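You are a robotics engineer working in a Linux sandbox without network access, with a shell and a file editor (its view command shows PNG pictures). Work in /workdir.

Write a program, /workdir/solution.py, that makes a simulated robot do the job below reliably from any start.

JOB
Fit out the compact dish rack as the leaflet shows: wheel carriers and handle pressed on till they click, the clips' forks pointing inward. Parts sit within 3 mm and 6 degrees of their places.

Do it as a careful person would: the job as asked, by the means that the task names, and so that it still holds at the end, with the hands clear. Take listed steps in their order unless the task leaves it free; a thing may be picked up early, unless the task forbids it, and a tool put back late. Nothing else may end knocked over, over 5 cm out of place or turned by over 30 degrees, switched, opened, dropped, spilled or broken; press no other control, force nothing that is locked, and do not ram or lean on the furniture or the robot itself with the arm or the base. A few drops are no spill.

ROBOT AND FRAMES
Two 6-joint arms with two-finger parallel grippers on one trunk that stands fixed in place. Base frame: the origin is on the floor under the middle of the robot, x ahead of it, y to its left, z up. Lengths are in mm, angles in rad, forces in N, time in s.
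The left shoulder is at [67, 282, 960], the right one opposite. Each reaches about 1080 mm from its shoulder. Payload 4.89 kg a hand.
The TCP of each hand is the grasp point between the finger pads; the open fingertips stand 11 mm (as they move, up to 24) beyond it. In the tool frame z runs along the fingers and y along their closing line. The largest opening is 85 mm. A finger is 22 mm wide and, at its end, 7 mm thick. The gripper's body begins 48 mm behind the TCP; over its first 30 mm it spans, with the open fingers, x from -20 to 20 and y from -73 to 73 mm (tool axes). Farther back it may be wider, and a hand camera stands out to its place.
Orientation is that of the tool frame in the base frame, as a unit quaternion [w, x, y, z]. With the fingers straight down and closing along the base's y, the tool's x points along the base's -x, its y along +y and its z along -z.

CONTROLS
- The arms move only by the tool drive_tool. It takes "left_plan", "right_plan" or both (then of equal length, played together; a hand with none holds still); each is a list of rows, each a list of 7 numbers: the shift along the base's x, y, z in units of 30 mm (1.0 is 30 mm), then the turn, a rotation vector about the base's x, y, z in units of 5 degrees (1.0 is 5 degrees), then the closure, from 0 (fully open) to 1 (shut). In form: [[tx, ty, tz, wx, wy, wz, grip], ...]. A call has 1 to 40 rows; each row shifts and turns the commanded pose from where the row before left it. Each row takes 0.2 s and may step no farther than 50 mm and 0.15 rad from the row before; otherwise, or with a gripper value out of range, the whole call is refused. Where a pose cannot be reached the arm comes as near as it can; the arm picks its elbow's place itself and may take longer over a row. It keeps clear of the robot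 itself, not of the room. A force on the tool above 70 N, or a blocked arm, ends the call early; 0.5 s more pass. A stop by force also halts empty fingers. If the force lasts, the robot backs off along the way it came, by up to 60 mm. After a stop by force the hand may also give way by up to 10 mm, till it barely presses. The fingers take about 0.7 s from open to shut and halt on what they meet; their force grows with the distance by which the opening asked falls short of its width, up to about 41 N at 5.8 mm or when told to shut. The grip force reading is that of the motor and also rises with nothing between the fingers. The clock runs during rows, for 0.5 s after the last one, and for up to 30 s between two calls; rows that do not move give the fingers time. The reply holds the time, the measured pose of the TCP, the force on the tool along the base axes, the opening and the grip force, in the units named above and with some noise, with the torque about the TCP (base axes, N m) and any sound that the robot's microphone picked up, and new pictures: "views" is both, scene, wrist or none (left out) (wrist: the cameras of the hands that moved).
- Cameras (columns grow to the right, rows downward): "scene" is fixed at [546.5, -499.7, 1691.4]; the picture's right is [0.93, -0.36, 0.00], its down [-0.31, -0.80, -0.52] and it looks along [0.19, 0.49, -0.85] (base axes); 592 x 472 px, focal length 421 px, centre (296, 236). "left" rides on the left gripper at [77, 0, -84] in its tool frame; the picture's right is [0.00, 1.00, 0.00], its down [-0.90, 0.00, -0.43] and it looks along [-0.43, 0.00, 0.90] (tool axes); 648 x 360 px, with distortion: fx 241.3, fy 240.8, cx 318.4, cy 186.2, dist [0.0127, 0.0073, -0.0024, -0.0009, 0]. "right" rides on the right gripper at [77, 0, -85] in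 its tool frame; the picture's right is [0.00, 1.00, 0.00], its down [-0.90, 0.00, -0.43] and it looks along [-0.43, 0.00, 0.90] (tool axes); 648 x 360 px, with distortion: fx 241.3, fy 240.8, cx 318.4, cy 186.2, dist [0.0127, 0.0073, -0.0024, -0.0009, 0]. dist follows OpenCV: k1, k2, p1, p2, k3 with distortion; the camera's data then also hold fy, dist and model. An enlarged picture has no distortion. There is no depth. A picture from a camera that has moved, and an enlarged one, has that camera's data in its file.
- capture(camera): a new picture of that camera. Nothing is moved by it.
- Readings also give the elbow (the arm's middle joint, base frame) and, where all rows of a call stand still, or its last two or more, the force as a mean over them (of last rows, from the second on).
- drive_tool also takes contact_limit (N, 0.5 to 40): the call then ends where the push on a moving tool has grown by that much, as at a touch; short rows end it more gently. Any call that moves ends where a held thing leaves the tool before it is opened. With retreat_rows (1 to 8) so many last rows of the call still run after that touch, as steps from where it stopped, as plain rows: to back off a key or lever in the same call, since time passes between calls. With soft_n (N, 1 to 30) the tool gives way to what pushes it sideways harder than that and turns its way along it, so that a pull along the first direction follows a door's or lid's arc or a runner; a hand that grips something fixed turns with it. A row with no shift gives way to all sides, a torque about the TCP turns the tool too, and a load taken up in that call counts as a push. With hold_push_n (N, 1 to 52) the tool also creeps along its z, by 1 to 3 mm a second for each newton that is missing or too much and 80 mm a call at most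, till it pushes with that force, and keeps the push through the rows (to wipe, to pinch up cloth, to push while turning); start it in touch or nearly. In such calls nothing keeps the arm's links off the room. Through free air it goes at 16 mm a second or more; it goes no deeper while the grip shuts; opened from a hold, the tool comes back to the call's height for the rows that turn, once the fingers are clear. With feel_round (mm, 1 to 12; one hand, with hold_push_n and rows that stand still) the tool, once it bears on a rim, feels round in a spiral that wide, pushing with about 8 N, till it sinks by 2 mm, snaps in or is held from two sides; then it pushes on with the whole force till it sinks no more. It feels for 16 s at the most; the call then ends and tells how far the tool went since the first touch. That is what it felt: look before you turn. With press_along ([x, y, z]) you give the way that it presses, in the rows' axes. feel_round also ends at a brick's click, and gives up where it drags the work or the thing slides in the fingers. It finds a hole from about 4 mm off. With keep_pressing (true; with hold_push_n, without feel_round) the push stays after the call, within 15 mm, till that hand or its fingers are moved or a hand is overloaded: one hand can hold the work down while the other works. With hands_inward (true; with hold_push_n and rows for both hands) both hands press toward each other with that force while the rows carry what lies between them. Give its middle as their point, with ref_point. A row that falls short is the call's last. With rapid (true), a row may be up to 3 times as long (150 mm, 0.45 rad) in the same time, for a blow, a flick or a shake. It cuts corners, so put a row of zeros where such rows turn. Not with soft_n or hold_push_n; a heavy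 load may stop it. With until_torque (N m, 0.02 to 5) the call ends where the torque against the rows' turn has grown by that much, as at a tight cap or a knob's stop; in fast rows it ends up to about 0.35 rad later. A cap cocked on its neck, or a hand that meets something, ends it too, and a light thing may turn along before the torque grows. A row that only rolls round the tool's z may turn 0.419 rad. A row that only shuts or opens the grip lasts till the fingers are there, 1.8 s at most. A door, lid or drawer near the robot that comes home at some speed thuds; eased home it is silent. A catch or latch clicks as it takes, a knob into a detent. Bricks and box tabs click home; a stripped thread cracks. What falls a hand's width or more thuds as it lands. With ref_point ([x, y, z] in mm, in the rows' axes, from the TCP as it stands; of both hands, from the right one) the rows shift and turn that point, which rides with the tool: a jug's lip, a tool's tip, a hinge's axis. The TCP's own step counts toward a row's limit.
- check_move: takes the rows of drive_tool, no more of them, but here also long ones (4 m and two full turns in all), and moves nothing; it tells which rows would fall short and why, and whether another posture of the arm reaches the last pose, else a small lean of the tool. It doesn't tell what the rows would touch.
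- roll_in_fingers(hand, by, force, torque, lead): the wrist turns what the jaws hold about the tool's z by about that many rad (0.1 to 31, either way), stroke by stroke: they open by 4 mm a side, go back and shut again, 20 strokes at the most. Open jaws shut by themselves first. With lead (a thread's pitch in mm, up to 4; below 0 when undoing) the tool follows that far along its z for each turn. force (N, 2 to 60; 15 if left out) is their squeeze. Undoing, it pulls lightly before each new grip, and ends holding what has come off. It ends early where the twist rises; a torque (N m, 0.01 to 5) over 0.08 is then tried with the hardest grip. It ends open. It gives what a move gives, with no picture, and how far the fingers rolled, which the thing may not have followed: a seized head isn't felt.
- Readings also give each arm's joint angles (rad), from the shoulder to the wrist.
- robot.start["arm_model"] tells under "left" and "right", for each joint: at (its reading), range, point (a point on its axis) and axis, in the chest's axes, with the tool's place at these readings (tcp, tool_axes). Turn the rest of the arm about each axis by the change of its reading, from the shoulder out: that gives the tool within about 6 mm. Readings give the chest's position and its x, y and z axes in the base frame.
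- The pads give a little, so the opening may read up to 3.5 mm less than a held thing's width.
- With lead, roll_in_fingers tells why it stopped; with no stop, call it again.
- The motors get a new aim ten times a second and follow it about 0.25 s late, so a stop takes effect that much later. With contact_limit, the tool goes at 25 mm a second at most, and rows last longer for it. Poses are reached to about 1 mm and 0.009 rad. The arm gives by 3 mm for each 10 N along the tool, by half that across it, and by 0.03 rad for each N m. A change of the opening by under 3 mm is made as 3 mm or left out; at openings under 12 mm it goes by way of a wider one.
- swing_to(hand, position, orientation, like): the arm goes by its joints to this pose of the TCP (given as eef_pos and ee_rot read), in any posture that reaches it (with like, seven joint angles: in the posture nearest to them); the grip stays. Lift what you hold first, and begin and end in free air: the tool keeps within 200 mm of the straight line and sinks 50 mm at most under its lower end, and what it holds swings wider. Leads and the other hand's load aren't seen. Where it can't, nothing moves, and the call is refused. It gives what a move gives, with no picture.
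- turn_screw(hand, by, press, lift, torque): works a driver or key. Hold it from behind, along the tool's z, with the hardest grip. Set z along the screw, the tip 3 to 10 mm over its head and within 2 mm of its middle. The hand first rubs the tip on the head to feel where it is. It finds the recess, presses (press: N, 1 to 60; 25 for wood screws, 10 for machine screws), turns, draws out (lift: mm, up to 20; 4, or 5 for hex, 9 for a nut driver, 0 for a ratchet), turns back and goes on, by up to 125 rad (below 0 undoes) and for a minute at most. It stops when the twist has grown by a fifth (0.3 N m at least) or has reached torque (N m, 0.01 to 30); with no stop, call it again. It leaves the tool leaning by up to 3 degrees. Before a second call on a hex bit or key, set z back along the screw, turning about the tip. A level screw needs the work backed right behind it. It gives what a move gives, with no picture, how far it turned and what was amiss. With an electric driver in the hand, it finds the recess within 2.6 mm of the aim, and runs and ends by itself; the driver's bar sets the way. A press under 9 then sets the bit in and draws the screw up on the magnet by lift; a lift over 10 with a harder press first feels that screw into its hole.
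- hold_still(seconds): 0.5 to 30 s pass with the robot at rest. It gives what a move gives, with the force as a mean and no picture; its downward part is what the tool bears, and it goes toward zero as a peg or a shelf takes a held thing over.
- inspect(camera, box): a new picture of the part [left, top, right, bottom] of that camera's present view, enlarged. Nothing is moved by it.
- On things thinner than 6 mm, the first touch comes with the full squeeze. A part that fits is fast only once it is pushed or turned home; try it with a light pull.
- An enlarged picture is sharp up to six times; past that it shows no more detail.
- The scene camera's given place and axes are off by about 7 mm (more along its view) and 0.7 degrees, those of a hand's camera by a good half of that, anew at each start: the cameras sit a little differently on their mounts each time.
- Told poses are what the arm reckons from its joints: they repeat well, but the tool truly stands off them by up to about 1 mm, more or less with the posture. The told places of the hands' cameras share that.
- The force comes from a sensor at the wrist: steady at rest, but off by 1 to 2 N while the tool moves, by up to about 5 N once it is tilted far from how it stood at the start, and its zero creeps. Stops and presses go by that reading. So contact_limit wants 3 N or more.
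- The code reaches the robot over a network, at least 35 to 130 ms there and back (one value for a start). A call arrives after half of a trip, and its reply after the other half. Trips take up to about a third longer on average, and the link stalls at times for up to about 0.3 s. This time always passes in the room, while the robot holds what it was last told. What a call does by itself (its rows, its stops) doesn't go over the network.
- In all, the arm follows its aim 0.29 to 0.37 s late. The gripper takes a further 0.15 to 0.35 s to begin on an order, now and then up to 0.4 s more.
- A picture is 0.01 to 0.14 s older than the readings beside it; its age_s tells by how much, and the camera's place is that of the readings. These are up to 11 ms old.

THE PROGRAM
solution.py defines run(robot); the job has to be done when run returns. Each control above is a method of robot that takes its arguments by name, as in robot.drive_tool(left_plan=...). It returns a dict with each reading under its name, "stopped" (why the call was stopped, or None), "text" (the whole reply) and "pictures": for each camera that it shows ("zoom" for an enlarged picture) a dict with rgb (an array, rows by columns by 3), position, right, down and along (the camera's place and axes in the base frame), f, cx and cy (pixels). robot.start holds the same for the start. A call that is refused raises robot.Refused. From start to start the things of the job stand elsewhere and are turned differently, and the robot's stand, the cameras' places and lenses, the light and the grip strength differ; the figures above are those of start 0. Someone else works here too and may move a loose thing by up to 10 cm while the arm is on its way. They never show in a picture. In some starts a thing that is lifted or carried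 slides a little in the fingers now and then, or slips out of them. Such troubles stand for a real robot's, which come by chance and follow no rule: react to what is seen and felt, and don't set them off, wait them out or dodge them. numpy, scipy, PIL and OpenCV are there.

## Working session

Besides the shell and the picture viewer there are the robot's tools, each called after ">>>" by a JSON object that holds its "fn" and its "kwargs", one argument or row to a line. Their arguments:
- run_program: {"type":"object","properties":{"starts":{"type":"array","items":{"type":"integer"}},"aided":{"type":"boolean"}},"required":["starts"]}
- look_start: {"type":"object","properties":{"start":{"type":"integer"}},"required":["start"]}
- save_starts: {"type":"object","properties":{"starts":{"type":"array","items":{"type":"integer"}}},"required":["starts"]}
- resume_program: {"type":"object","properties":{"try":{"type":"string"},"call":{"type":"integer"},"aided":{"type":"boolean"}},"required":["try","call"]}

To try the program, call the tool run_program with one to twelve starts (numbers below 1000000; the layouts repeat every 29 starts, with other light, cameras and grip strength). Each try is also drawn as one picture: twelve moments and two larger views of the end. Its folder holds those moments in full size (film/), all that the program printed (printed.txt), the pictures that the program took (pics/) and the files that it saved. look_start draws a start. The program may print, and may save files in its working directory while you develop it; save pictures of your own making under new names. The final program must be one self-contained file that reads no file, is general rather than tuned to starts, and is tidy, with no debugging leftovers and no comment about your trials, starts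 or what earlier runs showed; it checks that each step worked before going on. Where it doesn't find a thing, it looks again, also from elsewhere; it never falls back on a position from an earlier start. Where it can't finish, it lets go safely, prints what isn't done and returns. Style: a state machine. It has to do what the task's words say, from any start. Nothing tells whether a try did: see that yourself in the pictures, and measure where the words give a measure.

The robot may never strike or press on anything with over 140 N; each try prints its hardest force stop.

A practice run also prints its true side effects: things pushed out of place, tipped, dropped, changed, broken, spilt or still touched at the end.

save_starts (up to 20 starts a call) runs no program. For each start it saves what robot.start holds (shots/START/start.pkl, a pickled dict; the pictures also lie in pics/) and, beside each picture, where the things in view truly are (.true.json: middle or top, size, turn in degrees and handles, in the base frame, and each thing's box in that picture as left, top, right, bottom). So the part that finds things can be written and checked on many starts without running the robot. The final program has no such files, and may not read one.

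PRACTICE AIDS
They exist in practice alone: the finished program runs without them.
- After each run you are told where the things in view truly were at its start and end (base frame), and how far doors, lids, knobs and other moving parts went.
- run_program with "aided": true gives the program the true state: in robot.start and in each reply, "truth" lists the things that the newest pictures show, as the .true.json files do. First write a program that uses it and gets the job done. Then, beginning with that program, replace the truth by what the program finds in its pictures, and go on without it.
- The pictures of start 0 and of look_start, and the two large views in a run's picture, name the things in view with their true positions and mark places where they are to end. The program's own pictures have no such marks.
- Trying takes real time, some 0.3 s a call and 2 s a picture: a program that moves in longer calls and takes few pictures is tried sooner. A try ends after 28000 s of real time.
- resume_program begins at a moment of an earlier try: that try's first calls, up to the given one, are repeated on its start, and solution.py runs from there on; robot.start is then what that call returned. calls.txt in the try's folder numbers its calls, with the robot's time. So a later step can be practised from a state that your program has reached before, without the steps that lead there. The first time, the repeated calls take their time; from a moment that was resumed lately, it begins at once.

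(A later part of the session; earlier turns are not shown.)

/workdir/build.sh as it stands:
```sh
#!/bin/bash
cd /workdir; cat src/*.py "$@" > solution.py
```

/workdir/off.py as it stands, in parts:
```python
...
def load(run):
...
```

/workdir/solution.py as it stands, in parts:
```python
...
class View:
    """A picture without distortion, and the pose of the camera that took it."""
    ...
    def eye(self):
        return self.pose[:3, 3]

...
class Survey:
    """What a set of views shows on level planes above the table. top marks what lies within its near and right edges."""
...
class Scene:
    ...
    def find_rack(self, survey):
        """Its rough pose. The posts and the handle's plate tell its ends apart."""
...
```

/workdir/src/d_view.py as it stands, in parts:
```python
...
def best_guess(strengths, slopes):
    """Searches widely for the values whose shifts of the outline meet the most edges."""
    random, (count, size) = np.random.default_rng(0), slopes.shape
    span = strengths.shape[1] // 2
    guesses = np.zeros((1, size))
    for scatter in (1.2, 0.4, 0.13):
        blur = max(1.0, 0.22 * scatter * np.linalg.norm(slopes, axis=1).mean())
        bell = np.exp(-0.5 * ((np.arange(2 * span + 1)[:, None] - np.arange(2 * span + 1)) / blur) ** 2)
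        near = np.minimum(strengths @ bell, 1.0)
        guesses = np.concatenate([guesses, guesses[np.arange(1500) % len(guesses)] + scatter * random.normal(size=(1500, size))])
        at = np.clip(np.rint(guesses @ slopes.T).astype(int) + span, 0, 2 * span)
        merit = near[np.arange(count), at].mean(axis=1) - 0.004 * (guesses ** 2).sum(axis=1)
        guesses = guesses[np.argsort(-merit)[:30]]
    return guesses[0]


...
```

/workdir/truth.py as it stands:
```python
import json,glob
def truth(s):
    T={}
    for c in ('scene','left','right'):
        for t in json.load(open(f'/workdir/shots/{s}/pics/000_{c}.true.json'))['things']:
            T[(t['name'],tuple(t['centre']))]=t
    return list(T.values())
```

>>> {"fn": "run_program", "kwargs": {
  "starts": [1,2,3,4,5,6,7,8,9,10,11,12],
  "aided": true
}}

```text
start 1: the program ran to its end; ended at 991 s after 465 calls; force stops 1, the hardest at 70 N; side effects: none; picture: runs/014_start1/film.png
truly, at the start (base frame, mm): tine row middle [746.0, 308.0, 772.0], turned 0.0 degrees; tine row middle [803.0, 349.0, 772.0], turned -4.0 degrees; tine row middle [864.0, 324.0, 772.0], turned -1.0 degrees; tine row middle [909.0, 304.0, 772.0], turned 0.0 degrees; tine row middle [1048.0, 313.0, 772.0], turned -136.0 degrees; narrow cutlery basket middle [917.0, -392.0, 777.0], turned -85.0 degrees; basket divider middle [918.0, -239.0, 791.0], turned 4.0 degrees; basket divider middle [920.0, -279.0, 791.0], turned 4.0 degrees; basket divider middle [923.0, -316.0, 791.0], turned 4.0 degrees; stem glass clip middle [671.0, -358.0, 749.0], turned -161.0 degrees; stem glass clip middle [725.0, -427.0, 749.0], turned -111.0 degrees; wheel carrier middle [671.0, -237.0, 750.0], turned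 176.0 degrees; wheel carrier middle [748.0, -292.0, 763.0], turned 17.0 degrees; wheel carrier middle [801.0, -268.0, 763.0], turned -5.0 degrees; wheel carrier middle [851.0, -263.0, 763.0], turned 0.0 degrees; rack handle middle [708.0, 284.0, 754.0], turned -90.0 degrees
truly, at the end (base frame, mm): tine row middle [825.0, -3.0, 800.0], turned 90.0 degrees; tine row middle [826.0, -44.0, 800.0], turned 90.0 degrees; tine row middle [826.0, 77.0, 800.0], turned 90.0 degrees; tine row middle [826.0, 36.0, 800.0], turned 90.0 degrees; tine row middle [826.0, 117.0, 800.0], turned -90.0 degrees; narrow cutlery basket middle [826.0, -116.0, 805.0], turned -90.0 degrees; basket divider middle [873.0, -115.0, 818.0], turned -89.0 degrees; basket divider middle [826.0, -115.0, 818.0], turned -90.0 degrees; basket divider middle [779.0, -116.0, 818.0], turned -90.0 degrees; stem glass clip middle [924.0, 16.0, 853.0], turned -90.0 degrees; stem glass clip middle [924.0, 96.0, 853.0], turned -90.0 degrees; wheel carrier middle [762.0, 176.0, 779.0], turned -90.0 degrees; wheel carrier middle [762.0, -186.0, 779.0], turned 90.0 degrees; wheel carrier middle [890.0, -186.0, 779.0], turned -91.0 degrees; wheel carrier middle [890.0, 176.0, 779.0], turned 90.0 degrees; rack handle middle [708.0, -5.0, 856.0], turned -90.0 degrees
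Trouble: the basket isn't where it was seen
The rack is fitted out.

start 2: the program ran to its end; ended at 1812 s after 573 calls; force stops 0; side effects: none; picture: runs/014_start2/film.png
truly, at the start (base frame, mm): tine row middle [656.0, 382.0, 772.0], turned 1.0 degrees; tine row middle [721.0, 359.0, 772.0], turned 1.0 degrees; tine row middle [801.0, 348.0, 772.0], turned -2.0 degrees; tine row middle [860.0, 344.0, 772.0], turned 7.0 degrees; tine row middle [1022.0, 392.0, 772.0], turned 118.0 degrees; narrow cutlery basket middle [927.0, -372.0, 777.0], turned -107.0 degrees; basket divider middle [867.0, -188.0, 791.0], turned 6.0 degrees; basket divider middle [871.0, -228.0, 791.0], turned 6.0 degrees; basket divider middle [874.0, -265.0, 791.0], turned 6.0 degrees; stem glass clip middle [666.0, -324.0, 749.0], turned -84.0 degrees; stem glass clip middle [997.0, -246.0, 749.0], turned -118.0 degrees; wheel carrier middle [627.0, -222.0, 750.0], turned 35.0 degrees; wheel carrier middle [744.0, -245.0, 763.0], turned -4.0 degrees; wheel carrier middle [759.0, -374.0, 750.0], turned -59.0 degrees; wheel carrier middle [964.0, 19.0, 750.0], turned 29.0 degrees; rack handle middle [601.0, 254.0, 749.0], turned 86.0 degrees
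truly, at the end (base frame, mm): tine row middle [656.0, 382.0, 772.0], turned 1.0 degrees; tine row middle [721.0, 359.0, 772.0], turned 1.0 degrees; tine row middle [801.0, 348.0, 772.0], turned -2.0 degrees; tine row middle [860.0, 344.0, 772.0], turned 7.0 degrees; tine row middle [1022.0, 392.0, 772.0], turned 118.0 degrees; narrow cutlery basket middle [927.0, -372.0, 777.0], turned -107.0 degrees; basket divider middle [867.0, -188.0, 791.0], turned 6.0 degrees; basket divider middle [871.0, -228.0, 791.0], turned 6.0 degrees; basket divider middle [874.0, -265.0, 791.0], turned 6.0 degrees; stem glass clip middle [666.0, -324.0, 749.0], turned -84.0 degrees; stem glass clip middle [997.0, -246.0, 749.0], turned -118.0 degrees; wheel carrier middle [839.0, -136.0, 779.0], turned -90.0 degrees; wheel carrier middle [711.0, -136.0, 779.0], turned -90.0 degrees; wheel carrier middle [712.0, 226.0, 779.0], turned -90.0 degrees; wheel carrier middle [670.0, -230.0, 750.0], turned 30.0 degrees; rack handle middle [601.0, 254.0, 749.0], turned 86.0 degrees
Trouble: the left hand didn't get where it should: None
Trouble: the left hand didn't get where it should: None
Trouble: the left hand didn't get where it should: None
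Trouble: the left hand didn't get where it should: None
Trouble: the left hand didn't get where it should: None
Trouble: the left hand didn't get where it should: None
Trouble: the left hand didn't get where it should: None
Trouble: the left hand didn't get where it should: None
Trouble: the left hand didn't get where it should: None
Trouble: the left hand didn't get where it should: None
Trouble: the left hand didn't get where it should: None
Trouble: the left hand didn't get where it should: None
Trouble: the left hand didn't get where it should: None
Trouble: the left hand didn't get where it should: None
Not fitted: 1 x wheel carrier, 5 x tine row, 1 x basket, 3 x divider, 2 x clip, 1 x handle

start 3: the program crashed; ended at 1901 s after 748 calls; force stops 0; side effects: dish handle is still touched; picture: runs/014_start3/film.png
truly, at the start (base frame, mm): tine row middle [697.0, 457.0, 772.0], turned 1.0 degrees; tine row middle [759.0, 460.0, 772.0], turned -2.0 degrees; tine row middle [812.0, 470.0, 772.0], turned -6.0 degrees; tine row middle [865.0, 453.0, 772.0], turned 2.0 degrees; tine row middle [993.0, 405.0, 772.0], turned -88.0 degrees; narrow cutlery basket middle [842.0, -268.0, 777.0], turned -93.0 degrees; basket divider middle [885.0, -92.0, 791.0], turned 0.0 degrees; basket divider middle [885.0, -132.0, 791.0], turned 0.0 degrees; basket divider middle [885.0, -169.0, 791.0], turned 0.0 degrees; stem glass clip middle [649.0, -206.0, 749.0], turned -90.0 degrees; stem glass clip middle [689.0, -278.0, 749.0], turned 178.0 degrees; wheel carrier middle [632.0, -123.0, 750.0], turned 135.0 degrees; wheel carrier middle [975.0, -134.0, 750.0], turned 13.0 degrees; wheel carrier middle [737.0, -146.0, 763.0], turned 13.0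 degrees; wheel carrier middle [802.0, -126.0, 763.0], turned -5.0 degrees; rack handle middle [627.0, 484.0, 749.0], turned -68.0 degrees
truly, at the end (base frame, mm): tine row middle [774.0, 185.0, 800.0], turned 90.0 degrees; tine row middle [774.0, 105.0, 800.0], turned 90.0 degrees; tine row middle [774.0, 226.0, 800.0], turned -90.0 degrees; tine row middle [774.0, 146.0, 800.0], turned 90.0 degrees; tine row middle [774.0, 266.0, 800.0], turned -90.0 degrees; narrow cutlery basket middle [773.0, 35.0, 805.0], turned -90.0 degrees; basket divider middle [820.0, 34.0, 818.0], turned 90.0 degrees; basket divider middle [773.0, 34.0, 818.0], turned 90.0 degrees; basket divider middle [726.0, 35.0, 818.0], turned 90.0 degrees; stem glass clip middle [872.0, 166.0, 853.0], turned -90.0 degrees; stem glass clip middle [872.0, 246.0, 853.0], turned -90.0 degrees; wheel carrier middle [710.0, 325.0, 779.0], turned -91.0 degrees; wheel carrier middle [838.0, 325.0, 779.0], turned -90.0 degrees; wheel carrier middle [838.0, -37.0, 779.0], turned 90.0 degrees; wheel carrier middle [710.0, -37.0, 779.0], turned -90.0 degrees; rack handle middle [638.0, 435.0, 814.0], turned -89.0 degrees
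Trouble: the handle isn't where it was seen
Trouble: the handle doesn't go home
Trouble: the handle doesn't go home
Trouble: the handle doesn't go home
Trouble: the handle doesn't go home
Trouble: the handle doesn't go home
Trouble: the handle doesn't go home
Trouble: the handle doesn't go home
Trouble: the handle doesn't go home
Traceback (most recent call last):
  File "solution.py", line 1630, in run
    try: j.run()
         ~~~~~^^
  File "solution.py", line 1288, in run
    state = state()
  File "solution.py", line 1445, in grasp
    self.lift()
    ~~~~~~~~~^^
  File "solution.py", line 1328, in lift
    if arm.follow([rises[np.argmax(arm.joints_for(rises)[0][:, 2] > 0.1)]], step=20):
       ~~~~~~~~~~^^^^^^^^^^^^^^^^^^^^^^^^^^^^^^^^^^^^^^^^^^^^^^^^^^^^^^^^^^^^^^^^^^^
  File "solution.py", line 882, in follow
    self.reply = self.robot.drive_tool(**{self.side + "_plan": plan}, **options)
                 ~~~~~~~~~~~~~~~~~~~~~^^^^^^^^^^^^^^^^^^^^^^^^^^^^^^^^^^^^^^^^^^
  File "solution.py", line 1618, in g
    if r.get('time', 0) > LIMIT: raise SystemError('dev time limit')
                                 ^^^^^^^^^^^^^^^^^^^^^^^^^^^^^^^^^^^
SystemError: dev time limit

start 4: the program ran to its end; ended at 998 s after 471 calls; force stops 0; side effects: none; picture: runs/014_start4/film.png
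truly, at the start (base frame, mm): tine row middle [687.0, 392.0, 772.0], turned -16.0 degrees; tine row middle [767.0, 356.0, 772.0], turned 1.0 degrees; tine row middle [818.0, 366.0, 772.0], turned 2.0 degrees; tine row middle [865.0, 353.0, 772.0], turned 2.0 degrees; tine row middle [947.0, 286.0, 772.0], turned -177.0 degrees; narrow cutlery basket middle [871.0, -379.0, 777.0], turned -88.0 degrees; basket divider middle [883.0, -205.0, 791.0], turned -3.0 degrees; basket divider middle [881.0, -245.0, 791.0], turned -3.0 degrees; basket divider middle [880.0, -281.0, 791.0], turned -3.0 degrees; stem glass clip middle [635.0, -322.0, 749.0], turned -75.0 degrees; stem glass clip middle [715.0, -329.0, 749.0], turned -105.0 degrees; wheel carrier middle [670.0, -218.0, 763.0], turned -6.0 degrees; wheel carrier middle [680.0, -425.0, 750.0], turned -90.0 degrees; wheel carrier middle [771.0, -252.0, 750.0], turned -64.0 degrees; wheel carrier middle [601.0, -219.0, 750.0], turned 171.0 degrees; rack handle middle [604.0, 392.0, 749.0], turned -84.0 degrees
truly, at the end (base frame, mm): tine row middle [775.0, 127.0, 800.0], turned -90.0 degrees; tine row middle [776.0, 86.0, 800.0], turned 90.0 degrees; tine row middle [776.0, 6.0, 800.0], turned 90.0 degrees; tine row middle [776.0, 46.0, 800.0], turned 90.0 degrees; tine row middle [776.0, 166.0, 800.0], turned -90.0 degrees; narrow cutlery basket middle [776.0, -64.0, 805.0], turned -90.0 degrees; basket divider middle [776.0, -64.0, 818.0], turned -90.0 degrees; basket divider middle [824.0, -64.0, 818.0], turned -90.0 degrees; basket divider middle [729.0, -65.0, 818.0], turned -90.0 degrees; stem glass clip middle [874.0, 147.0, 853.0], turned -90.0 degrees; stem glass clip middle [874.0, 66.0, 853.0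], turned -90.0 degrees; wheel carrier middle [840.0, -136.0, 779.0], turned -90.0 degrees; wheel carrier middle [712.0, -136.0, 779.0], turned -90.0 degrees; wheel carrier middle [840.0, 226.0, 779.0], turned -90.0 degrees; wheel carrier middle [712.0, 226.0, 779.0], turned -90.0 degrees; rack handle middle [658.0, 45.0, 856.0], turned 90.0 degrees
The rack is fitted out.

start 5: the program ran to its end; ended at 1695 s after 682 calls; force stops 0; side effects: none; picture: runs/014_start5/film.png
truly, at the start (base frame, mm): tine row middle [700.0, 433.0, 772.0], turned -2.0 degrees; tine row middle [761.0, 393.0, 772.0], turned -2.0 degrees; tine row middle [835.0, 415.0, 772.0], turned -4.0 degrees; tine row middle [951.0, 275.0, 772.0], turned -169.0 degrees; tine row middle [1069.0, 439.0, 772.0], turned -118.0 degrees; narrow cutlery basket middle [880.0, -326.0, 777.0], turned -87.0 degrees; basket divider middle [934.0, -139.0, 791.0], turned -4.0 degrees; basket divider middle [931.0, -179.0, 791.0], turned -4.0 degrees; basket divider middle [928.0, -216.0, 791.0], turned -4.0 degrees; stem glass clip middle [635.0, -178.0, 749.0], turned -1.0 degrees; stem glass clip middle [713.0, -327.0, 749.0], turned -107.0 degrees; wheel carrier middle [696.0, -217.0, 763.0], turned -15.0 degrees; wheel carrier middle [965.0, -16.0, 750.0], turned 47.0 degrees; wheel carrier middle [758.0, -179.0, 763.0], turned -9.0 degrees; wheel carrier middle [845.0, -188.0, 763.0], turned -28.0 degrees; rack handle middle [645.0, 362.0, 749.0], turned -92.0 degrees
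truly, at the end (base frame, mm): tine row middle [775.0, 135.0, 800.0], turned 90.0 degrees; tine row middle [775.0, 55.0, 800.0], turned 90.0 degrees; tine row middle [775.0, 95.0, 800.0], turned -90.0 degrees; tine row middle [775.0, 175.0, 800.0], turned -90.0 degrees; tine row middle [777.0, 216.0, 800.0], turned -90.0 degrees; narrow cutlery basket middle [775.0, -16.0, 805.0], turned -91.0 degrees; basket divider middle [759.0, -121.0, 765.0], turned 174.0 degrees; basket divider middle [776.0, -15.0, 818.0], turned 89.0 degrees; basket divider middle [728.0, -15.0, 818.0], turned 89.0 degrees; stem glass clip middle [635.0, -178.0, 749.0], turned -1.0 degrees; stem glass clip middle [713.0, -327.0, 749.0], turned -107.0 degrees; wheel carrier middle [710.0, -87.0, 779.0], turned -90.0 degrees; wheel carrier middle [840.0, 274.0, 779.0], turned -90.0 degrees; wheel carrier middle [838.0, -88.0, 779.0], turned -90.0 degrees; wheel carrier middle [712.0, 275.0, 779.0], turned -91.0 degrees; rack handle middle [645.0, 362.0, 749.0], turned -92.0 degrees
Trouble: the basket doesn't go home
Trouble: the divider doesn't go home
Trouble: something is in the way of setting down the divider
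Trouble: the left hand didn't get where it should: None
Trouble: the left hand didn't get where it should: None
Trouble: the left hand didn't get where it should: None
Trouble: the left hand didn't get where it should: None
Trouble: the left hand didn't get where it should: None
Trouble: the left hand didn't get where it should: None
Trouble: the left hand didn't get where it should: None
Trouble: the left hand didn't get where it should: None
Trouble: the left hand didn't get where it should: None
Trouble: the left hand didn't get where it should: None
Trouble: the left hand didn't get where it should: None
Trouble: the left hand didn't get where it should: None
Trouble: the left hand didn't get where it should: None
Trouble: the left hand didn't get where it should: None
Trouble: the left hand didn't get where it should: None
Trouble: the left hand didn't get where it should: None
Trouble: the left hand didn't get where it should: None
Trouble: the left hand didn't get where it should: None
Trouble: the left hand didn't get where it should: None
Trouble: the left hand didn't get where it should: None
Trouble: the left hand didn't get where it should: None
Trouble: the left hand didn't get where it should: None
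Trouble: the left hand didn't get where it should: None
Trouble: the left hand didn't get where it should: None
Trouble: the left hand didn't get where it should: None
Not fitted: 1 x divider, 2 x clip, 1 x handle

start 6: the program did not end by itself; ended at 158 s after 58 calls; force stops 0; side effects: none; picture: runs/014_start6/film.png
truly, at the start (base frame, mm): tine row middle [709.0, 359.0, 772.0], turned 0.0 degrees; tine row middle [753.0, 353.0, 772.0], turned -1.0 degrees; tine row middle [801.0, 384.0, 772.0], turned -1.0 degrees; tine row middle [987.0, 332.0, 772.0], turned 4.0 degrees; tine row middle [873.0, 370.0, 772.0], turned 4.0 degrees; narrow cutlery basket middle [903.0, -373.0, 777.0], turned -104.0 degrees; basket divider middle [877.0, -193.0, 791.0], turned -3.0 degrees; basket divider middle [875.0, -233.0, 791.0], turned -3.0 degrees; basket divider middle [873.0, -270.0, 791.0], turned -3.0 degrees; stem glass clip middle [795.0, -252.0, 749.0], turned 170.0 degrees; stem glass clip middle [614.0, -386.0, 749.0], turned -28.0 degrees; wheel carrier middle [638.0, -288.0, 750.0], turned 136.0 degrees; wheel carrier middle [714.0, -245.0, 763.0], turned -5.0 degrees; wheel carrier middle [754.0, -217.0, 763.0], turned 0.0 degrees; wheel carrier middle [991.0, -123.0, 750.0], turned -24.0 degrees; rack handle middle [639.0, 325.0, 749.0], turned -83.0 degrees
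truly, at the end (base frame, mm): tine row middle [709.0, 359.0, 772.0], turned 0.0 degrees; tine row middle [753.0, 353.0, 772.0], turned -1.0 degrees; tine row middle [801.0, 384.0, 772.0], turned -1.0 degrees; tine row middle [987.0, 332.0, 772.0], turned 4.0 degrees; tine row middle [873.0, 370.0, 772.0], turned 4.0 degrees; narrow cutlery basket middle [903.0, -373.0, 777.0], turned -104.0 degrees; basket divider middle [877.0, -193.0, 791.0], turned -3.0 degrees; basket divider middle [875.0, -233.0, 791.0], turned -3.0 degrees; basket divider middle [873.0, -270.0, 791.0], turned -3.0 degrees; stem glass clip middle [796.0, -255.0, 749.0], turned 167.0 degrees; stem glass clip middle [614.0, -386.0, 749.0], turned -28.0 degrees; wheel carrier middle [638.0, -288.0, 750.0], turned 136.0 degrees; wheel carrier middle [714.0, -245.0, 763.0], turned -5.0 degrees; wheel carrier middle [786.0, -198.0, 752.0], turned -39.0 degrees; wheel carrier middle [991.0, -123.0, 750.0], turned -24.0 degrees; rack handle middle [639.0, 325.0, 749.0], turned -83.0 degrees
Trouble: the right hand was stopped as it rose

start 7: the program crashed; ended at 1901 s after 731 calls; force stops 0; side effects: dish handle is still touched; picture: runs/014_start7/film.png
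truly, at the start (base frame, mm): tine row middle [700.0, 321.0, 772.0], turned -1.0 degrees; tine row middle [746.0, 303.0, 772.0], turned -3.0 degrees; tine row middle [965.0, 122.0, 772.0], turned -1.0 degrees; tine row middle [864.0, 312.0, 772.0], turned 168.0 degrees; tine row middle [993.0, 312.0, 772.0], turned 41.0 degrees; narrow cutlery basket middle [883.0, -400.0, 777.0], turned 97.0 degrees; basket divider middle [873.0, -234.0, 791.0], turned -1.0 degrees; basket divider middle [872.0, -274.0, 791.0], turned -1.0 degrees; basket divider middle [872.0, -311.0, 791.0], turned -1.0 degrees; stem glass clip middle [649.0, -310.0, 749.0], turned -24.0 degrees; stem glass clip middle [677.0, -410.0, 749.0], turned 135.0 degrees; wheel carrier middle [959.0, -185.0, 750.0], turned -169.0 degrees; wheel carrier middle [609.0, -179.0, 750.0], turned -178.0 degrees; wheel carrier middle [737.0, -300.0, 763.0], turned -17.0 degrees; wheel carrier middle [799.0, -263.0, 763.0], turned 2.0 degrees; rack handle middle [644.0, 313.0, 749.0], turned -76.0 degrees
truly, at the end (base frame, mm): tine row middle [774.0, -4.0, 800.0], turned 90.0 degrees; tine row middle [774.0, -44.0, 800.0], turned 90.0 degrees; tine row middle [775.0, 116.0, 800.0], turned 90.0 degrees; tine row middle [774.0, 36.0, 800.0], turned 90.0 degrees; tine row middle [775.0, 75.0, 800.0], turned 90.0 degrees; narrow cutlery basket middle [775.0, -115.0, 805.0], turned 90.0 degrees; basket divider middle [823.0, -115.0, 818.0], turned -90.0 degrees; basket divider middle [775.0, -115.0, 818.0], turned -90.0 degrees; basket divider middle [728.0, -116.0, 818.0], turned -90.0 degrees; stem glass clip middle [872.0, 96.0, 852.0], turned -90.0 degrees; stem glass clip middle [872.0, 16.0, 853.0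], turned -90.0 degrees; wheel carrier middle [838.0, 175.0, 779.0], turned -89.0 degrees; wheel carrier middle [839.0, -187.0, 779.0], turned -90.0 degrees; wheel carrier middle [711.0, -187.0, 779.0], turned -90.0 degrees; wheel carrier middle [710.0, 175.0, 779.0], turned 91.0 degrees; rack handle middle [657.0, -6.0, 874.0], turned -90.0 degrees
Trouble: the right hand didn't get where it should: stopped in row 8 (right hand): the held thing left the tool; the commanded pose is now the measured one
Trouble: the handle isn't where it was seen
Trouble: the handle isn't where it was seen
Trouble: the handle isn't where it was seen
Trouble: the handle isn't where it was seen
Trouble: the handle isn't where it was seen
Trouble: the handle isn't where it was seen
Trouble: the handle isn't where it was seen
Trouble: the handle isn't where it was seen
Trouble: the handle isn't where it was seen
Trouble: the handle doesn't go home
Traceback (most recent call last):
  File "solution.py", line 1630, in run
    try: j.run()
         ~~~~~^^
  File "solution.py", line 1288, in run
    state = state()
  File "solution.py", line 1501, in insert
    arm.settle(shifted(tool, (kind.engage + 4) * Z))
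    ~~~~~~~~~~^^^^^^^^^^^^^^^^^^^^^^^^^^^^^^^^^^^^^^
  File "solution.py", line 896, in settle
    self.follow([pose], step=15)
    ~~~~~~~~~~~^^^^^^^^^^^^^^^^^
  File "solution.py", line 882, in follow
    self.reply = self.robot.drive_tool(**{self.side + "_plan": plan}, **options)
                 ~~~~~~~~~~~~~~~~~~~~~^^^^^^^^^^^^^^^^^^^^^^^^^^^^^^^^^^^^^^^^^^
  File "solution.py", line 1618, in g
    if r.get('time', 0) > LIMIT: raise SystemError('dev time limit')
                                 ^^^^^^^^^^^^^^^^^^^^^^^^^^^^^^^^^^^
SystemError: dev time limit

start 8: the program did not end by itself; ended at 53 s after 24 calls; force stops 0; side effects: none; picture: runs/014_start8/film.png
truly, at the start (base frame, mm): tine row middle [691.0, 291.0, 772.0], turned 3.0 degrees; tine row middle [740.0, 271.0, 772.0], turned -1.0 degrees; tine row middle [840.0, 275.0, 772.0], turned 3.0 degrees; tine row middle [964.0, 52.0, 772.0], turned 168.0 degrees; tine row middle [1029.0, 274.0, 772.0], turned 121.0 degrees; narrow cutlery basket middle [937.0, -471.0, 777.0], turned -95.0 degrees; basket divider middle [930.0, -293.0, 791.0], turned -8.0 degrees; basket divider middle [925.0, -333.0, 791.0], turned -8.0 degrees; basket divider middle [919.0, -369.0, 791.0], turned -8.0 degrees; stem glass clip middle [784.0, -328.0, 749.0], turned -168.0 degrees; stem glass clip middle [749.0, -428.0, 749.0], turned 30.0 degrees; wheel carrier middle [640.0, -352.0, 763.0], turned 4.0 degrees; wheel carrier middle [708.0, -329.0, 763.0], turned -12.0 degrees; wheel carrier middle [655.0, -477.0, 750.0], turned -93.0 degrees; wheel carrier middle [845.0, -340.0, 763.0], turned 6.0 degrees; rack handle middle [631.0, 221.0, 749.0], turned 101.0 degrees
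truly, at the end (base frame, mm): tine row middle [691.0, 291.0, 772.0], turned 3.0 degrees; tine row middle [740.0, 271.0, 772.0], turned -1.0 degrees; tine row middle [840.0, 275.0, 772.0], turned 3.0 degrees; tine row middle [964.0, 52.0, 772.0], turned 168.0 degrees; tine row middle [1029.0, 274.0, 772.0], turned 121.0 degrees; narrow cutlery basket middle [937.0, -471.0, 777.0], turned -95.0 degrees; basket divider middle [930.0, -293.0, 791.0], turned -8.0 degrees; basket divider middle [925.0, -333.0, 791.0], turned -8.0 degrees; basket divider middle [919.0, -369.0, 791.0], turned -8.0 degrees; stem glass clip middle [784.0, -328.0, 749.0], turned -168.0 degrees; stem glass clip middle [749.0, -428.0, 749.0], turned 30.0 degrees; wheel carrier middle [640.0, -352.0, 763.0], turned 4.0 degrees; wheel carrier middle [708.0, -329.0, 763.0], turned -12.0 degrees; wheel carrier middle [655.0, -477.0, 750.0], turned -93.0 degrees; wheel carrier middle [845.0, -340.0, 763.0], turned 6.0 degrees; rack handle middle [631.0, 221.0, 749.0], turned 101.0 degrees

start 9: the program did not end by itself; ended at 52 s after 24 calls; force stops 0; side effects: none; picture: runs/014_start9/film.png
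truly, at the start (base frame, mm): tine row middle [699.0, 268.0, 772.0], turned -5.0 degrees; tine row middle [752.0, 248.0, 772.0], turned 3.0 degrees; tine row middle [810.0, 274.0, 772.0], turned 0.0 degrees; tine row middle [884.0, 251.0, 772.0], turned 0.0 degrees; tine row middle [1057.0, 323.0, 772.0], turned 156.0 degrees; narrow cutlery basket middle [913.0, -464.0, 777.0], turned -90.0 degrees; basket divider middle [960.0, -308.0, 791.0], turned -6.0 degrees; basket divider middle [956.0, -348.0, 791.0], turned -6.0 degrees; basket divider middle [952.0, -385.0, 791.0], turned -6.0 degrees; stem glass clip middle [658.0, -456.0, 749.0], turned -58.0 degrees; stem glass clip middle [615.0, -216.0, 749.0], turned 160.0 degrees; wheel carrier middle [642.0, -318.0, 763.0], turned 12.0 degrees; wheel carrier middle [750.0, -454.0, 750.0], turned -164.0 degrees; wheel carrier middle [740.0, -315.0, 750.0], turned 18.0 degrees; wheel carrier middle [937.0, -180.0, 750.0], turned 6.0 degrees; rack handle middle [623.0, 237.0, 754.0], turned -81.0 degrees
truly, at the end (base frame, mm): tine row middle [699.0, 268.0, 772.0], turned -5.0 degrees; tine row middle [752.0, 248.0, 772.0], turned 3.0 degrees; tine row middle [810.0, 274.0, 772.0], turned 0.0 degrees; tine row middle [884.0, 251.0, 772.0], turned 0.0 degrees; tine row middle [1057.0, 323.0, 772.0], turned 156.0 degrees; narrow cutlery basket middle [913.0, -464.0, 777.0], turned -90.0 degrees; basket divider middle [960.0, -308.0, 791.0], turned -6.0 degrees; basket divider middle [956.0, -348.0, 791.0], turned -6.0 degrees; basket divider middle [952.0, -385.0, 791.0], turned -6.0 degrees; stem glass clip middle [658.0, -456.0, 749.0], turned -58.0 degrees; stem glass clip middle [615.0, -216.0, 749.0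], turned 160.0 degrees; wheel carrier middle [642.0, -318.0, 763.0], turned 12.0 degrees; wheel carrier middle [750.0, -454.0, 750.0], turned -164.0 degrees; wheel carrier middle [740.0, -315.0, 750.0], turned 18.0 degrees; wheel carrier middle [937.0, -180.0, 750.0], turned 6.0 degrees; rack handle middle [623.0, 237.0, 754.0], turned -81.0 degrees

start 10: the program ran to its end; ended at 1659 s after 697 calls; force stops 0; side effects: none; picture: runs/014_start10/film.png
truly, at the start (base frame, mm): tine row middle [704.0, 308.0, 772.0], turned 2.0 degrees; tine row middle [761.0, 307.0, 772.0], turned -3.0 degrees; tine row middle [862.0, 315.0, 772.0], turned 4.0 degrees; tine row middle [1039.0, 366.0, 772.0], turned -11.0 degrees; tine row middle [945.0, 212.0, 772.0], turned -1.0 degrees; narrow cutlery basket middle [898.0, -425.0, 777.0], turned -95.0 degrees; basket divider middle [878.0, -241.0, 791.0], turned -2.0 degrees; basket divider middle [877.0, -281.0, 791.0], turned -2.0 degrees; basket divider middle [876.0, -318.0, 791.0], turned -2.0 degrees; stem glass clip middle [727.0, -361.0, 749.0], turned -65.0 degrees; stem glass clip middle [645.0, -415.0, 749.0], turned -32.0 degrees; wheel carrier middle [618.0, -168.0, 763.0], turned 7.0 degrees; wheel carrier middle [636.0, -289.0, 763.0], turned -16.0 degrees; wheel carrier middle [791.0, -315.0, 763.0], turned -5.0 degrees; wheel carrier middle [988.0, -241.0, 750.0], turned 178.0 degrees; rack handle middle [638.0, 336.0, 754.0], turned -95.0 degrees
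truly, at the end (base frame, mm): tine row middle [775.0, 36.0, 800.0], turned 90.0 degrees; tine row middle [774.0, -44.0, 800.0], turned 90.0 degrees; tine row middle [774.0, -4.0, 800.0], turned 90.0 degrees; tine row middle [775.0, 117.0, 800.0], turned -90.0 degrees; tine row middle [774.0, 77.0, 800.0], turned 90.0 degrees; narrow cutlery basket middle [773.0, -115.0, 805.0], turned -90.0 degrees; basket divider middle [708.0, -114.0, 812.0], turned -179.0 degrees; basket divider middle [821.0, -115.0, 818.0], turned -90.0 degrees; basket divider middle [774.0, -115.0, 818.0], turned 90.0 degrees; stem glass clip middle [727.0, -361.0, 749.0], turned -65.0 degrees; stem glass clip middle [645.0, -415.0, 749.0], turned -32.0 degrees; wheel carrier middle [838.0, -187.0, 779.0], turned 90.0 degrees; wheel carrier middle [710.0, -186.0, 779.0], turned -90.0 degrees; wheel carrier middle [711.0, 176.0, 779.0], turned -90.0 degrees; wheel carrier middle [839.0, 175.0, 779.0], turned -91.0 degrees; rack handle middle [638.0, 336.0, 754.0], turned -95.0 degrees
Trouble: the divider doesn't go home
Trouble: something is in the way of setting down the divider
Trouble: the fingers missed the divider
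Trouble: the fingers missed the divider
Trouble: the fingers missed the divider
Trouble: the left hand didn't get where it should: stopped in row 4 (left hand): the held thing left the tool; the commanded pose is now the measured one
Trouble: the left hand didn't get where it should: stopped in row 31 (left hand): the held thing left the tool; the commanded pose is now the measured one
Trouble: the left hand didn't get where it should: None
Trouble: the left hand didn't get where it should: None
Trouble: the left hand didn't get where it should: None
Trouble: the left hand didn't get where it should: None
Trouble: the left hand didn't get where it should: None
Trouble: the left hand didn't get where it should: None
Trouble: the left hand didn't get where it should: None
Trouble: the left hand didn't get where it should: None
Trouble: the left hand didn't get where it should: None
Trouble: the left hand didn't get where it should: None
Trouble: the left hand didn't get where it should: None
Trouble: the left hand didn't get where it should: None
Trouble: the left hand didn't get where it should: None
Trouble: the left hand didn't get where it should: None
Trouble: the left hand didn't get where it should: None
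Trouble: the left hand didn't get where it should: None
Trouble: the left hand didn't get where it should: None
Trouble: the left hand didn't get where it should: None
Trouble: the left hand didn't get where it should: None
Trouble: the left hand didn't get where it should: None
Trouble: the left hand didn't get where it should: None
Not fitted: 1 x divider, 2 x clip, 1 x handle

start 11: the program ran to its end; ended at 863 s after 407 calls; force stops 0; side effects: none; picture: runs/014_start11/film.png
truly, at the start (base frame, mm): tine row middle [687.0, 323.0, 772.0], turned 1.0 degrees; tine row middle [753.0, 333.0, 772.0], turned -3.0 degrees; tine row middle [867.0, 335.0, 772.0], turned 160.0 degrees; tine row middle [1040.0, 276.0, 772.0], turned 114.0 degrees; tine row middle [963.0, 117.0, 772.0], turned -161.0 degrees; narrow cutlery basket middle [882.0, -415.0, 777.0], turned -88.0 degrees; basket divider middle [934.0, -249.0, 791.0], turned -2.0 degrees; basket divider middle [933.0, -289.0, 791.0], turned -2.0 degrees; basket divider middle [932.0, -326.0, 791.0], turned -2.0 degrees; stem glass clip middle [632.0, -190.0, 749.0], turned 96.0 degrees; stem glass clip middle [717.0, -408.0, 749.0], turned 38.0 degrees; wheel carrier middle [677.0, -271.0, 763.0], turned -9.0 degrees; wheel carrier middle [637.0, -400.0, 750.0], turned -3.0 degrees; wheel carrier middle [743.0, -268.0, 750.0], turned -176.0 degrees; wheel carrier middle [814.0, -310.0, 763.0], turned 8.0 degrees; rack handle middle [635.0, 288.0, 754.0], turned -80.0 degrees
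truly, at the end (base frame, mm): tine row middle [774.0, 35.0, 800.0], turned 90.0 degrees; tine row middle [774.0, -5.0, 800.0], turned 90.0 degrees; tine row middle [775.0, -45.0, 800.0], turned 90.0 degrees; tine row middle [774.0, 75.0, 800.0], turned 90.0 degrees; tine row middle [775.0, 115.0, 800.0], turned -90.0 degrees; narrow cutlery basket middle [774.0, -117.0, 805.0], turned -90.0 degrees; basket divider middle [728.0, -116.0, 818.0], turned -90.0 degrees; basket divider middle [774.0, -116.0, 818.0], turned -90.0 degrees; basket divider middle [822.0, -117.0, 818.0], turned -90.0 degrees; stem glass clip middle [872.0, 95.0, 853.0], turned -90.0 degrees; stem glass clip middle [872.0, 16.0, 853.0], turned -90.0 degrees; wheel carrier middle [839.0, -187.0, 779.0], turned -90.0 degrees; wheel carrier middle [710.0, 175.0, 779.0], turned -91.0 degrees; wheel carrier middle [838.0, 175.0, 779.0], turned -90.0 degrees; wheel carrier middle [711.0, -187.0, 779.0], turned 90.0 degrees; rack handle middle [656.0, -6.0, 856.0], turned -90.0 degrees
The rack is fitted out.

start 12: the program ran to its end; ended at 1042 s after 442 calls; force stops 1, the hardest at 70 N; side effects: none; picture: runs/014_start12/film.png
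truly, at the start (base frame, mm): tine row middle [695.0, 383.0, 772.0], turned 2.0 degrees; tine row middle [798.0, 350.0, 772.0], turned 10.0 degrees; tine row middle [1013.0, 338.0, 772.0], turned -45.0 degrees; tine row middle [881.0, 343.0, 772.0], turned 15.0 degrees; tine row middle [978.0, 141.0, 772.0], turned 170.0 degrees; narrow cutlery basket middle [814.0, -359.0, 777.0], turned 93.0 degrees; basket divider middle [874.0, -197.0, 791.0], turned 5.0 degrees; basket divider middle [877.0, -236.0, 791.0], turned 5.0 degrees; basket divider middle [880.0, -273.0, 791.0], turned 5.0 degrees; stem glass clip middle [635.0, -318.0, 749.0], turned -84.0 degrees; stem glass clip middle [649.0, -373.0, 749.0], turned 128.0 degrees; wheel carrier middle [652.0, -226.0, 763.0], turned 0.0 degrees; wheel carrier middle [702.0, -220.0, 763.0], turned 0.0 degrees; wheel carrier middle [769.0, -214.0, 750.0], turned -174.0 degrees; wheel carrier middle [985.0, -212.0, 750.0], turned 171.0 degrees; rack handle middle [636.0, 416.0, 749.0], turned 77.0 degrees
truly, at the end (base frame, mm): tine row middle [774.0, 46.0, 800.0], turned 90.0 degrees; tine row middle [775.0, 86.0, 800.0], turned 90.0 degrees; tine row middle [774.0, 126.0, 800.0], turned -90.0 degrees; tine row middle [776.0, 6.0, 800.0], turned 90.0 degrees; tine row middle [774.0, 166.0, 800.0], turned 90.0 degrees; narrow cutlery basket middle [775.0, -67.0, 805.0], turned 90.0 degrees; basket divider middle [775.0, -67.0, 818.0], turned -89.0 degrees; basket divider middle [822.0, -67.0, 818.0], turned -89.0 degrees; basket divider middle [728.0, -66.0, 818.0], turned -89.0 degrees; stem glass clip middle [873.0, 146.0, 853.0], turned -90.0 degrees; stem glass clip middle [873.0, 66.0, 853.0], turned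 -90.0 degrees; wheel carrier middle [711.0, 225.0, 779.0], turned 90.0 degrees; wheel carrier middle [711.0, -137.0, 779.0], turned 90.0 degrees; wheel carrier middle [839.0, 225.0, 779.0], turned -90.0 degrees; wheel carrier middle [839.0, -137.0, 779.0], turned -90.0 degrees; rack handle middle [657.0, 44.0, 856.0], turned 90.0 degrees
The rack is fitted out.
```

```bash
cd /workdir
for s in 6 8 9; do echo "--- $s"; ls runs/014_start$s | tr '\n' ' '; cat runs/014_start$s/printed.txt | tail -5; tail -n 22 runs/014_start$s/log.txt | cut -c1-260; done
```

```text
--- 6
calls.txt film film.png log.txt look000.jpg look000.pkl pics printed.txt solution.py state024.gz state035.gz survey024.pkl trouble033.jpg Trouble: the right hand was stopped as it rose
[0] == survey
[24] calibrated left [775.4   46.06 740.71] 0.8025188205676582 [ 1.92  0.73 -0.7 ]
[24] calibrated right [775.3   44.04 740.59] 0.8529262705091959 [1.05 2.65 3.34]
[24] stock {} [('divi', 0, 875.0, -232.0, 0.81), ('clip', 0, 623.0, -369.0, 0.78), ('tine', 0, 873.0, 371.0, 0.77), ('tine', 0, 801.0, 384.0, 0.75), ('tine', 0, 987.0, 332.0, 0.74), ('divi', 0, 877.0, -191.0, 0.74), ('tine', 0, 753.0, 353.0, 0.71), ('divi', 0,
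[24] == choose
[24] MOVE wheel carrier right r0(754,-216) > S0 w36 tilt 0/0 cost 1.5
[24] == approach
[26]     look#0 wheel carrier shift [-0.11 -0.45 -0.29] rot [-0.01 -0.07  0.13] support 0.93 n 197
[26] == grasp
[30]     down off [-0.33 -0.   -0.32] 0.2deg F [-0.3  0.2  0.5] w 45.9  
[31]     shut off [-0.43 -0.   -0.22] 0.2deg F [-0.4  0.   0.2] w 35.9  
[32] TROUBLE the right hand was stopped as it rose
[33] == recover
[35] == survey
--- 8
calls.txt film film.png log.txt pics printed.txt solution.py survey024.pkl [0] == survey
--- 9
calls.txt film film.png log.txt pics printed.txt solution.py survey024.pkl [0] == survey
```

```bash
cd /workdir; for s in 1 2 3 4 5 7 10 11 12; do tail -n 1 runs/014_start$s/log.txt; done; tail -n 4 runs/014_start6/calls.txt runs/014_start8/calls.txt; ls -l runs/014_start{6,8,9}/*.pkl; cat off.py; cat > t14.py <<'E'
import pickle,sys,time,resource,numpy as np
from solution import *
np.set_printoptions(precision=2,suppress=True)
def loadsurvey(f):
    V=[]
    for pic,tool,mount,width in pickle.load(open(f,'rb')):
        v=View(pic,np.eye(4),mount,width); v.tool=tool; V.append(v)
    return V
if __name__=='__main__':
  for s in (8,9,4):
    V=loadsurvey(f'runs/014_start{s}/survey024.pkl'); t=time.time()
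    sc=Scene(); S=Survey(V,740.); r=sc.find_rack(S); print(s,None if r is None else r[:3,3],time.time()-t,resource.getrusage(resource.RUSAGE_SELF).ru_maxrss/1e3)
E
OMP_NUM_THREADS=1 timeout 300 python3 t14.py; git status 2>/dev/null | head -2; ls survey*.pkl 2>/dev/null
```

```text
[465] real time 1605 cpu 79 robot time 984.5 991.2
[573] real time 2517 cpu 395 robot time 1805.2 1811.7
[748] real time 4371 cpu 139 robot time 1899.3 861.6
[471] real time 1764 cpu 80 robot time 991.8 998.3
[682] real time 2715 cpu 151 robot time 1693.3 1694.9
[731] real time 3235 cpu 282 robot time 1899.4 1693.3
[697] real time 2510 cpu 159 robot time 1657.7 1659.3
[407] real time 1545 cpu 56 robot time 856.3 862.8
[442] real time 1765 cpu 82 robot time 1034.9 1041.4
==> runs/014_start6/calls.txt <==
55 153.8 s drive_tool
56 153.9 s inspect
57 157.7 s drive_tool
58 157.8 s inspect

==> runs/014_start8/calls.txt <==
21 49.2 s drive_tool
22 49.4 s inspect
23 53.2 s drive_tool
24 53.3 s inspect
-rw-r--r-- 1 agent agent  700760 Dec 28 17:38 runs/014_start6/look000.pkl
-rw-r--r-- 1 agent agent 6986044 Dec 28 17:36 runs/014_start6/survey024.pkl
-rw-r--r-- 1 agent agent 6986044 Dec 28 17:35 runs/014_start8/survey024.pkl
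-rw-r--r-- 1 agent agent 6986044 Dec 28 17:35 runs/014_start9/survey024.pkl
"""offline helpers"""
import glob,pickle,time,sys
src=''.join(open(f).read() for f in sorted(glob.glob('/workdir/src/*.py')))
open('/tmp/allsrc.py','w').write(src)
exec(compile(src,'/tmp/allsrc.py','exec'))
from PIL import Image
from truth import truth
np.set_printoptions(precision=2,suppress=True,linewidth=200)
class FakeRobot:
    def __init__(s,log): s.start=log[0][2]
def load(run):
    log=pickle.load(open(f'/workdir/runs/{run}/log.pkl','rb'))
    rob=FakeRobot(log); arms={s:Arm(rob,s) for s in('left','right')}; views={'left':[],'right':[]}
    last=log[0][2]
    for n,kw,r in log[1:]:
        if n=='inspect':
            a=arms[kw['camera']]
            views[kw['camera']].append(View(r['pictures']['zoom'],a.told_mount,a.mount,last[kw['camera']+'_width']))
        elif 'left_width' in r: last=r
    return log,arms,views
def draw(view,bodies,scenery=(),scale=1,gain=1.5,edges=None):
    im=(255*(np.clip(view.rgb-5,0,255)/255)**(1/gain)).astype(np.uint8)
    im=cv2.resize(im,None,fx=scale,fy=scale,interpolation=cv2.INTER_CUBIC)
    for b in bodies:
        p,n,c=outline(view,b,[s for s in scenery if s is not b])
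        if not len(p): continue
        px=view.project(p)[0]
        col=np.tile((255,0,0),(len(p),1))
        if edges:
            _,pl,st=edge_strengths(view,p,n,c,8); sc=view.focal/view.project(p)[1]
            ok=((np.abs(pl)<1.3*(.7+.25*sc)[:,None])&(st>.15)).any(1); col[ok]=(0,255,0)
        for q,k in zip((px+.5)*scale-.5,col): cv2.circle(im,tuple(np.round(q).astype(int)),0 if scale<2 else 1,tuple(int(v) for v in k),-1)
    return im
def tile(ims,cols,out='/tmp/s.png'):
    h=max(i.shape[0] for i in ims); w=max(i.shape[1] for i in ims)
    W=np.zeros((h*((len(ims)+cols-1)//cols),w*cols,3),np.uint8)
    for j,i in enumerate(ims):
        if i.ndim==2: i=np.dstack([i]*3)
        W[h*(j//cols):h*(j//cols)+i.shape[0],w*(j%cols):w*(j%cols)+i.shape[1]]=i
    Image.fromarray(W).save(out)
KIND={'tine row':TINE_ROW,'narrow cutlery basket':BASKET,'basket divider':DIVIDER,'stem glass clip':CLIP,'wheel carrier':CARRIER,'rack handle':HANDLE}
def true_parts(things):
    out=[]
    for t in things:
        k=KIND.get(t['name'])
        if not k: continue
        yaw=t['yaw']+{HANDLE:90,CLIP:180,DIVIDER:90}.get(k,0)
        R=turn(Z,yaw)@(turn(Y,-90) if t["tilt"]>45 else np.eye(3))
        mid=(k.corners.min(0)+k.corners.max(0))/2
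        out.append(Part(k,frame(R,np.array(t['centre'])-R@mid)))
    return out
def prep(s,fresh=False):
    import os
    log,arms,views=load(f'012_start{s}'); f=f'/tmp/prep{s}.pkl'
    pad={k:v.pop(1) for k,v in views.items()}; sc=Scene(); allv=views['left']+views['right']
    if os.path.exists(f) and not fresh:
        L,sc.rack,sc.table=pickle.load(open(f,'rb'))
        for v,(t,m) in zip(allv,L): v.tool,v.mount=t,m
    else:
        for k in views: calibrate(views[k],pad[k])
        rough=sc.find_rack(Survey(allv,740)); R={}
        for k in views:
            R[k]=fit_pose(views[k],Body(RACK,rough),[],(4,4,1.5,.001,.001,.02),8)[0]
            for _ in range(3): R[k],fit=calibrate(views[k],pad[k],R[k])
        m=(R['left']+R['right'])/2
        sc.rack=frame(turn(Z,np.degrees(np.arctan2(m[1,0],m[0,0]))),m[:3,3]); sc.table=m[2,3]
        for k in views:
            for v in views[k]: v.tool=sc.rack@inverse(R[k])@v.tool
        for v in allv: v.__dict__.pop('masks',None)
        pickle.dump(([(v.tool,v.mount) for v in allv],sc.rack,sc.table),open(f,'wb'))
    for k in views: arms[k].mount=views[k][0].mount
    return sc,arms,allv
8 [774.18 -55.48 741.05] 2.358680486679077 789.868
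9 [774.74 -55.37 739.42] 2.29870343208313 936.684
4 [774.86  44.   740.96] 2.195614814758301 940.992
survey000.pkl
```

```bash
cd /workdir; python3 - <<'E'
def sub(f,a,b):
    s=open(f).read(); assert s.count(a)==1,(f,a,s.count(a)); open(f,'w').write(s.replace(a,b))
sub('src/d_view.py','''    random, (count, size) = np.random.default_rng(0), slopes.shape
''','''    random = np.random.default_rng(0)
    sample = random.permutation(len(slopes))[:700]
    strengths, slopes = strengths[sample], slopes[sample]
    count, size = slopes.shape
''')
E
cat > ed.py <<'E'
def sub(f,a,b):
    f='/workdir/'+f
    s=open(f).read(); assert s.count(a)==1,(f,a,s.count(a)); open(f,'w').write(s.replace(a,b))
E
./build.sh; OMP_NUM_THREADS=1 timeout 300 python3 t14.py; rm -f survey000.pkl; grep -v "==" runs/014_start2/log.txt | grep -E "MOVE|TROUBLE|HEARD|dragged|touch" | head -40 | cut -c1-170
```

```text
8 [774.18 -55.49 741.07] 1.6676197052001953 328.54
9 [774.71 -55.37 739.49] 1.6284165382385254 443.18
4 [774.86  44.   740.96] 1.3369076251983643 444.204
[24] MOVE wheel carrier right r0(743,-244) > S0 w36 tilt 0/0 cost 1.7
[41]     HEARD snap None
[44] MOVE wheel carrier left r1(646,-208) > r0(738,-258) w36 tilt 60/30 cost 8.3
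[64] MOVE wheel carrier right r0(738,-257) > S1 w36 tilt 0/0 cost 1.7
[85]     HEARD snap None
[88] MOVE wheel carrier right r1(770,-393) > r0(648,-200) w36 tilt 45/45 cost 8.8
[104] MOVE wheel carrier left r0(648,-199) > S2 w36 tilt 0/0 cost 2.1
[121]     HEARD snap None
[124] MOVE wheel carrier right r1(984,29) > r1(984,-120) w0 tilt 20/20 cost 18.7
[133]     touch off [ 0.49 -0.21 -1.8 ] 0.7deg F [-0.4 -0.1  1.8] w 0.0 stopped in row 3 (right hand): the force on the tool changed by as much as was asked; the commande
[134]     dragged off [ -0.14  -0.92 -16.1 ] 0.6deg F [-0.9  0.1  0.7] w 0.0  
[160] MOVE wheel carrier right r1(984,-33) > r1(984,-133) w0 tilt 25/25 cost 15.3
[166]     touch off [-0.7   0.37 -1.96] 0.3deg F [-1.7 -1.9  4.7] w 0.0  
[167]     dragged off [ 0.11  0.75 -2.16] 0.3deg F [ 0.2 -0.3  4.1] w 0.0  
[191] MOVE wheel carrier right r1(985,-132) > r1(689,-218) w32 tilt 20/20 cost 13.5
[206] MOVE wheel carrier left r1(689,-218) > r0(688,522) w36 tilt 60/30 cost 8.7
[209] TROUBLE the left hand didn't get where it should: None
[233] MOVE wheel carrier left r1(690,-219) > r0(688,522) w36 tilt 60/30 cost 8.7
[236] TROUBLE the left hand didn't get where it should: None
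[259] MOVE wheel carrier left r1(689,-219) > r0(688,522) w36 tilt 60/30 cost 8.7
[262] TROUBLE the left hand didn't get where it should: None
[285] MOVE wheel carrier left r1(690,-218) > r0(688,522) w36 tilt 60/30 cost 8.7
[288] TROUBLE the left hand didn't get where it should: None
[311] MOVE wheel carrier left r1(690,-219) > r0(638,-222) w36 tilt 60/30 cost 8.7
[314] TROUBLE the left hand didn't get where it should: None
[337] MOVE wheel carrier left r1(690,-219) > r0(638,-224) w36 tilt 60/30 cost 8.7
[340] TROUBLE the left hand didn't get where it should: None
[363] MOVE wheel carrier left r1(690,-219) > r0(688,522) w36 tilt 60/30 cost 8.7
[366] TROUBLE the left hand didn't get where it should: None
[389] MOVE wheel carrier left r1(690,-219) > r0(638,-230) w36 tilt 60/30 cost 8.7
[392] TROUBLE the left hand didn't get where it should: None
[415] MOVE wheel carrier left r1(689,-219) > r0(638,-222) w36 tilt 60/30 cost 8.7
[418] TROUBLE the left hand didn't get where it should: None
[441] MOVE wheel carrier left r1(690,-218) > r0(688,522) w36 tilt 60/30 cost 8.7
[444] TROUBLE the left hand didn't get where it should: None
[467] MOVE wheel carrier left r1(690,-219) > r0(688,522) w36 tilt 60/30 cost 8.7
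[470] TROUBLE the left hand didn't get where it should: None
[493] MOVE wheel carrier left r1(690,-219) > r0(688,522) w36 tilt 60/30 cost 8.7
[496] TROUBLE the left hand didn't get where it should: None
[519] MOVE wheel carrier left r1(690,-219) > r0(688,522) w36 tilt 60/30 cost 8.7
```

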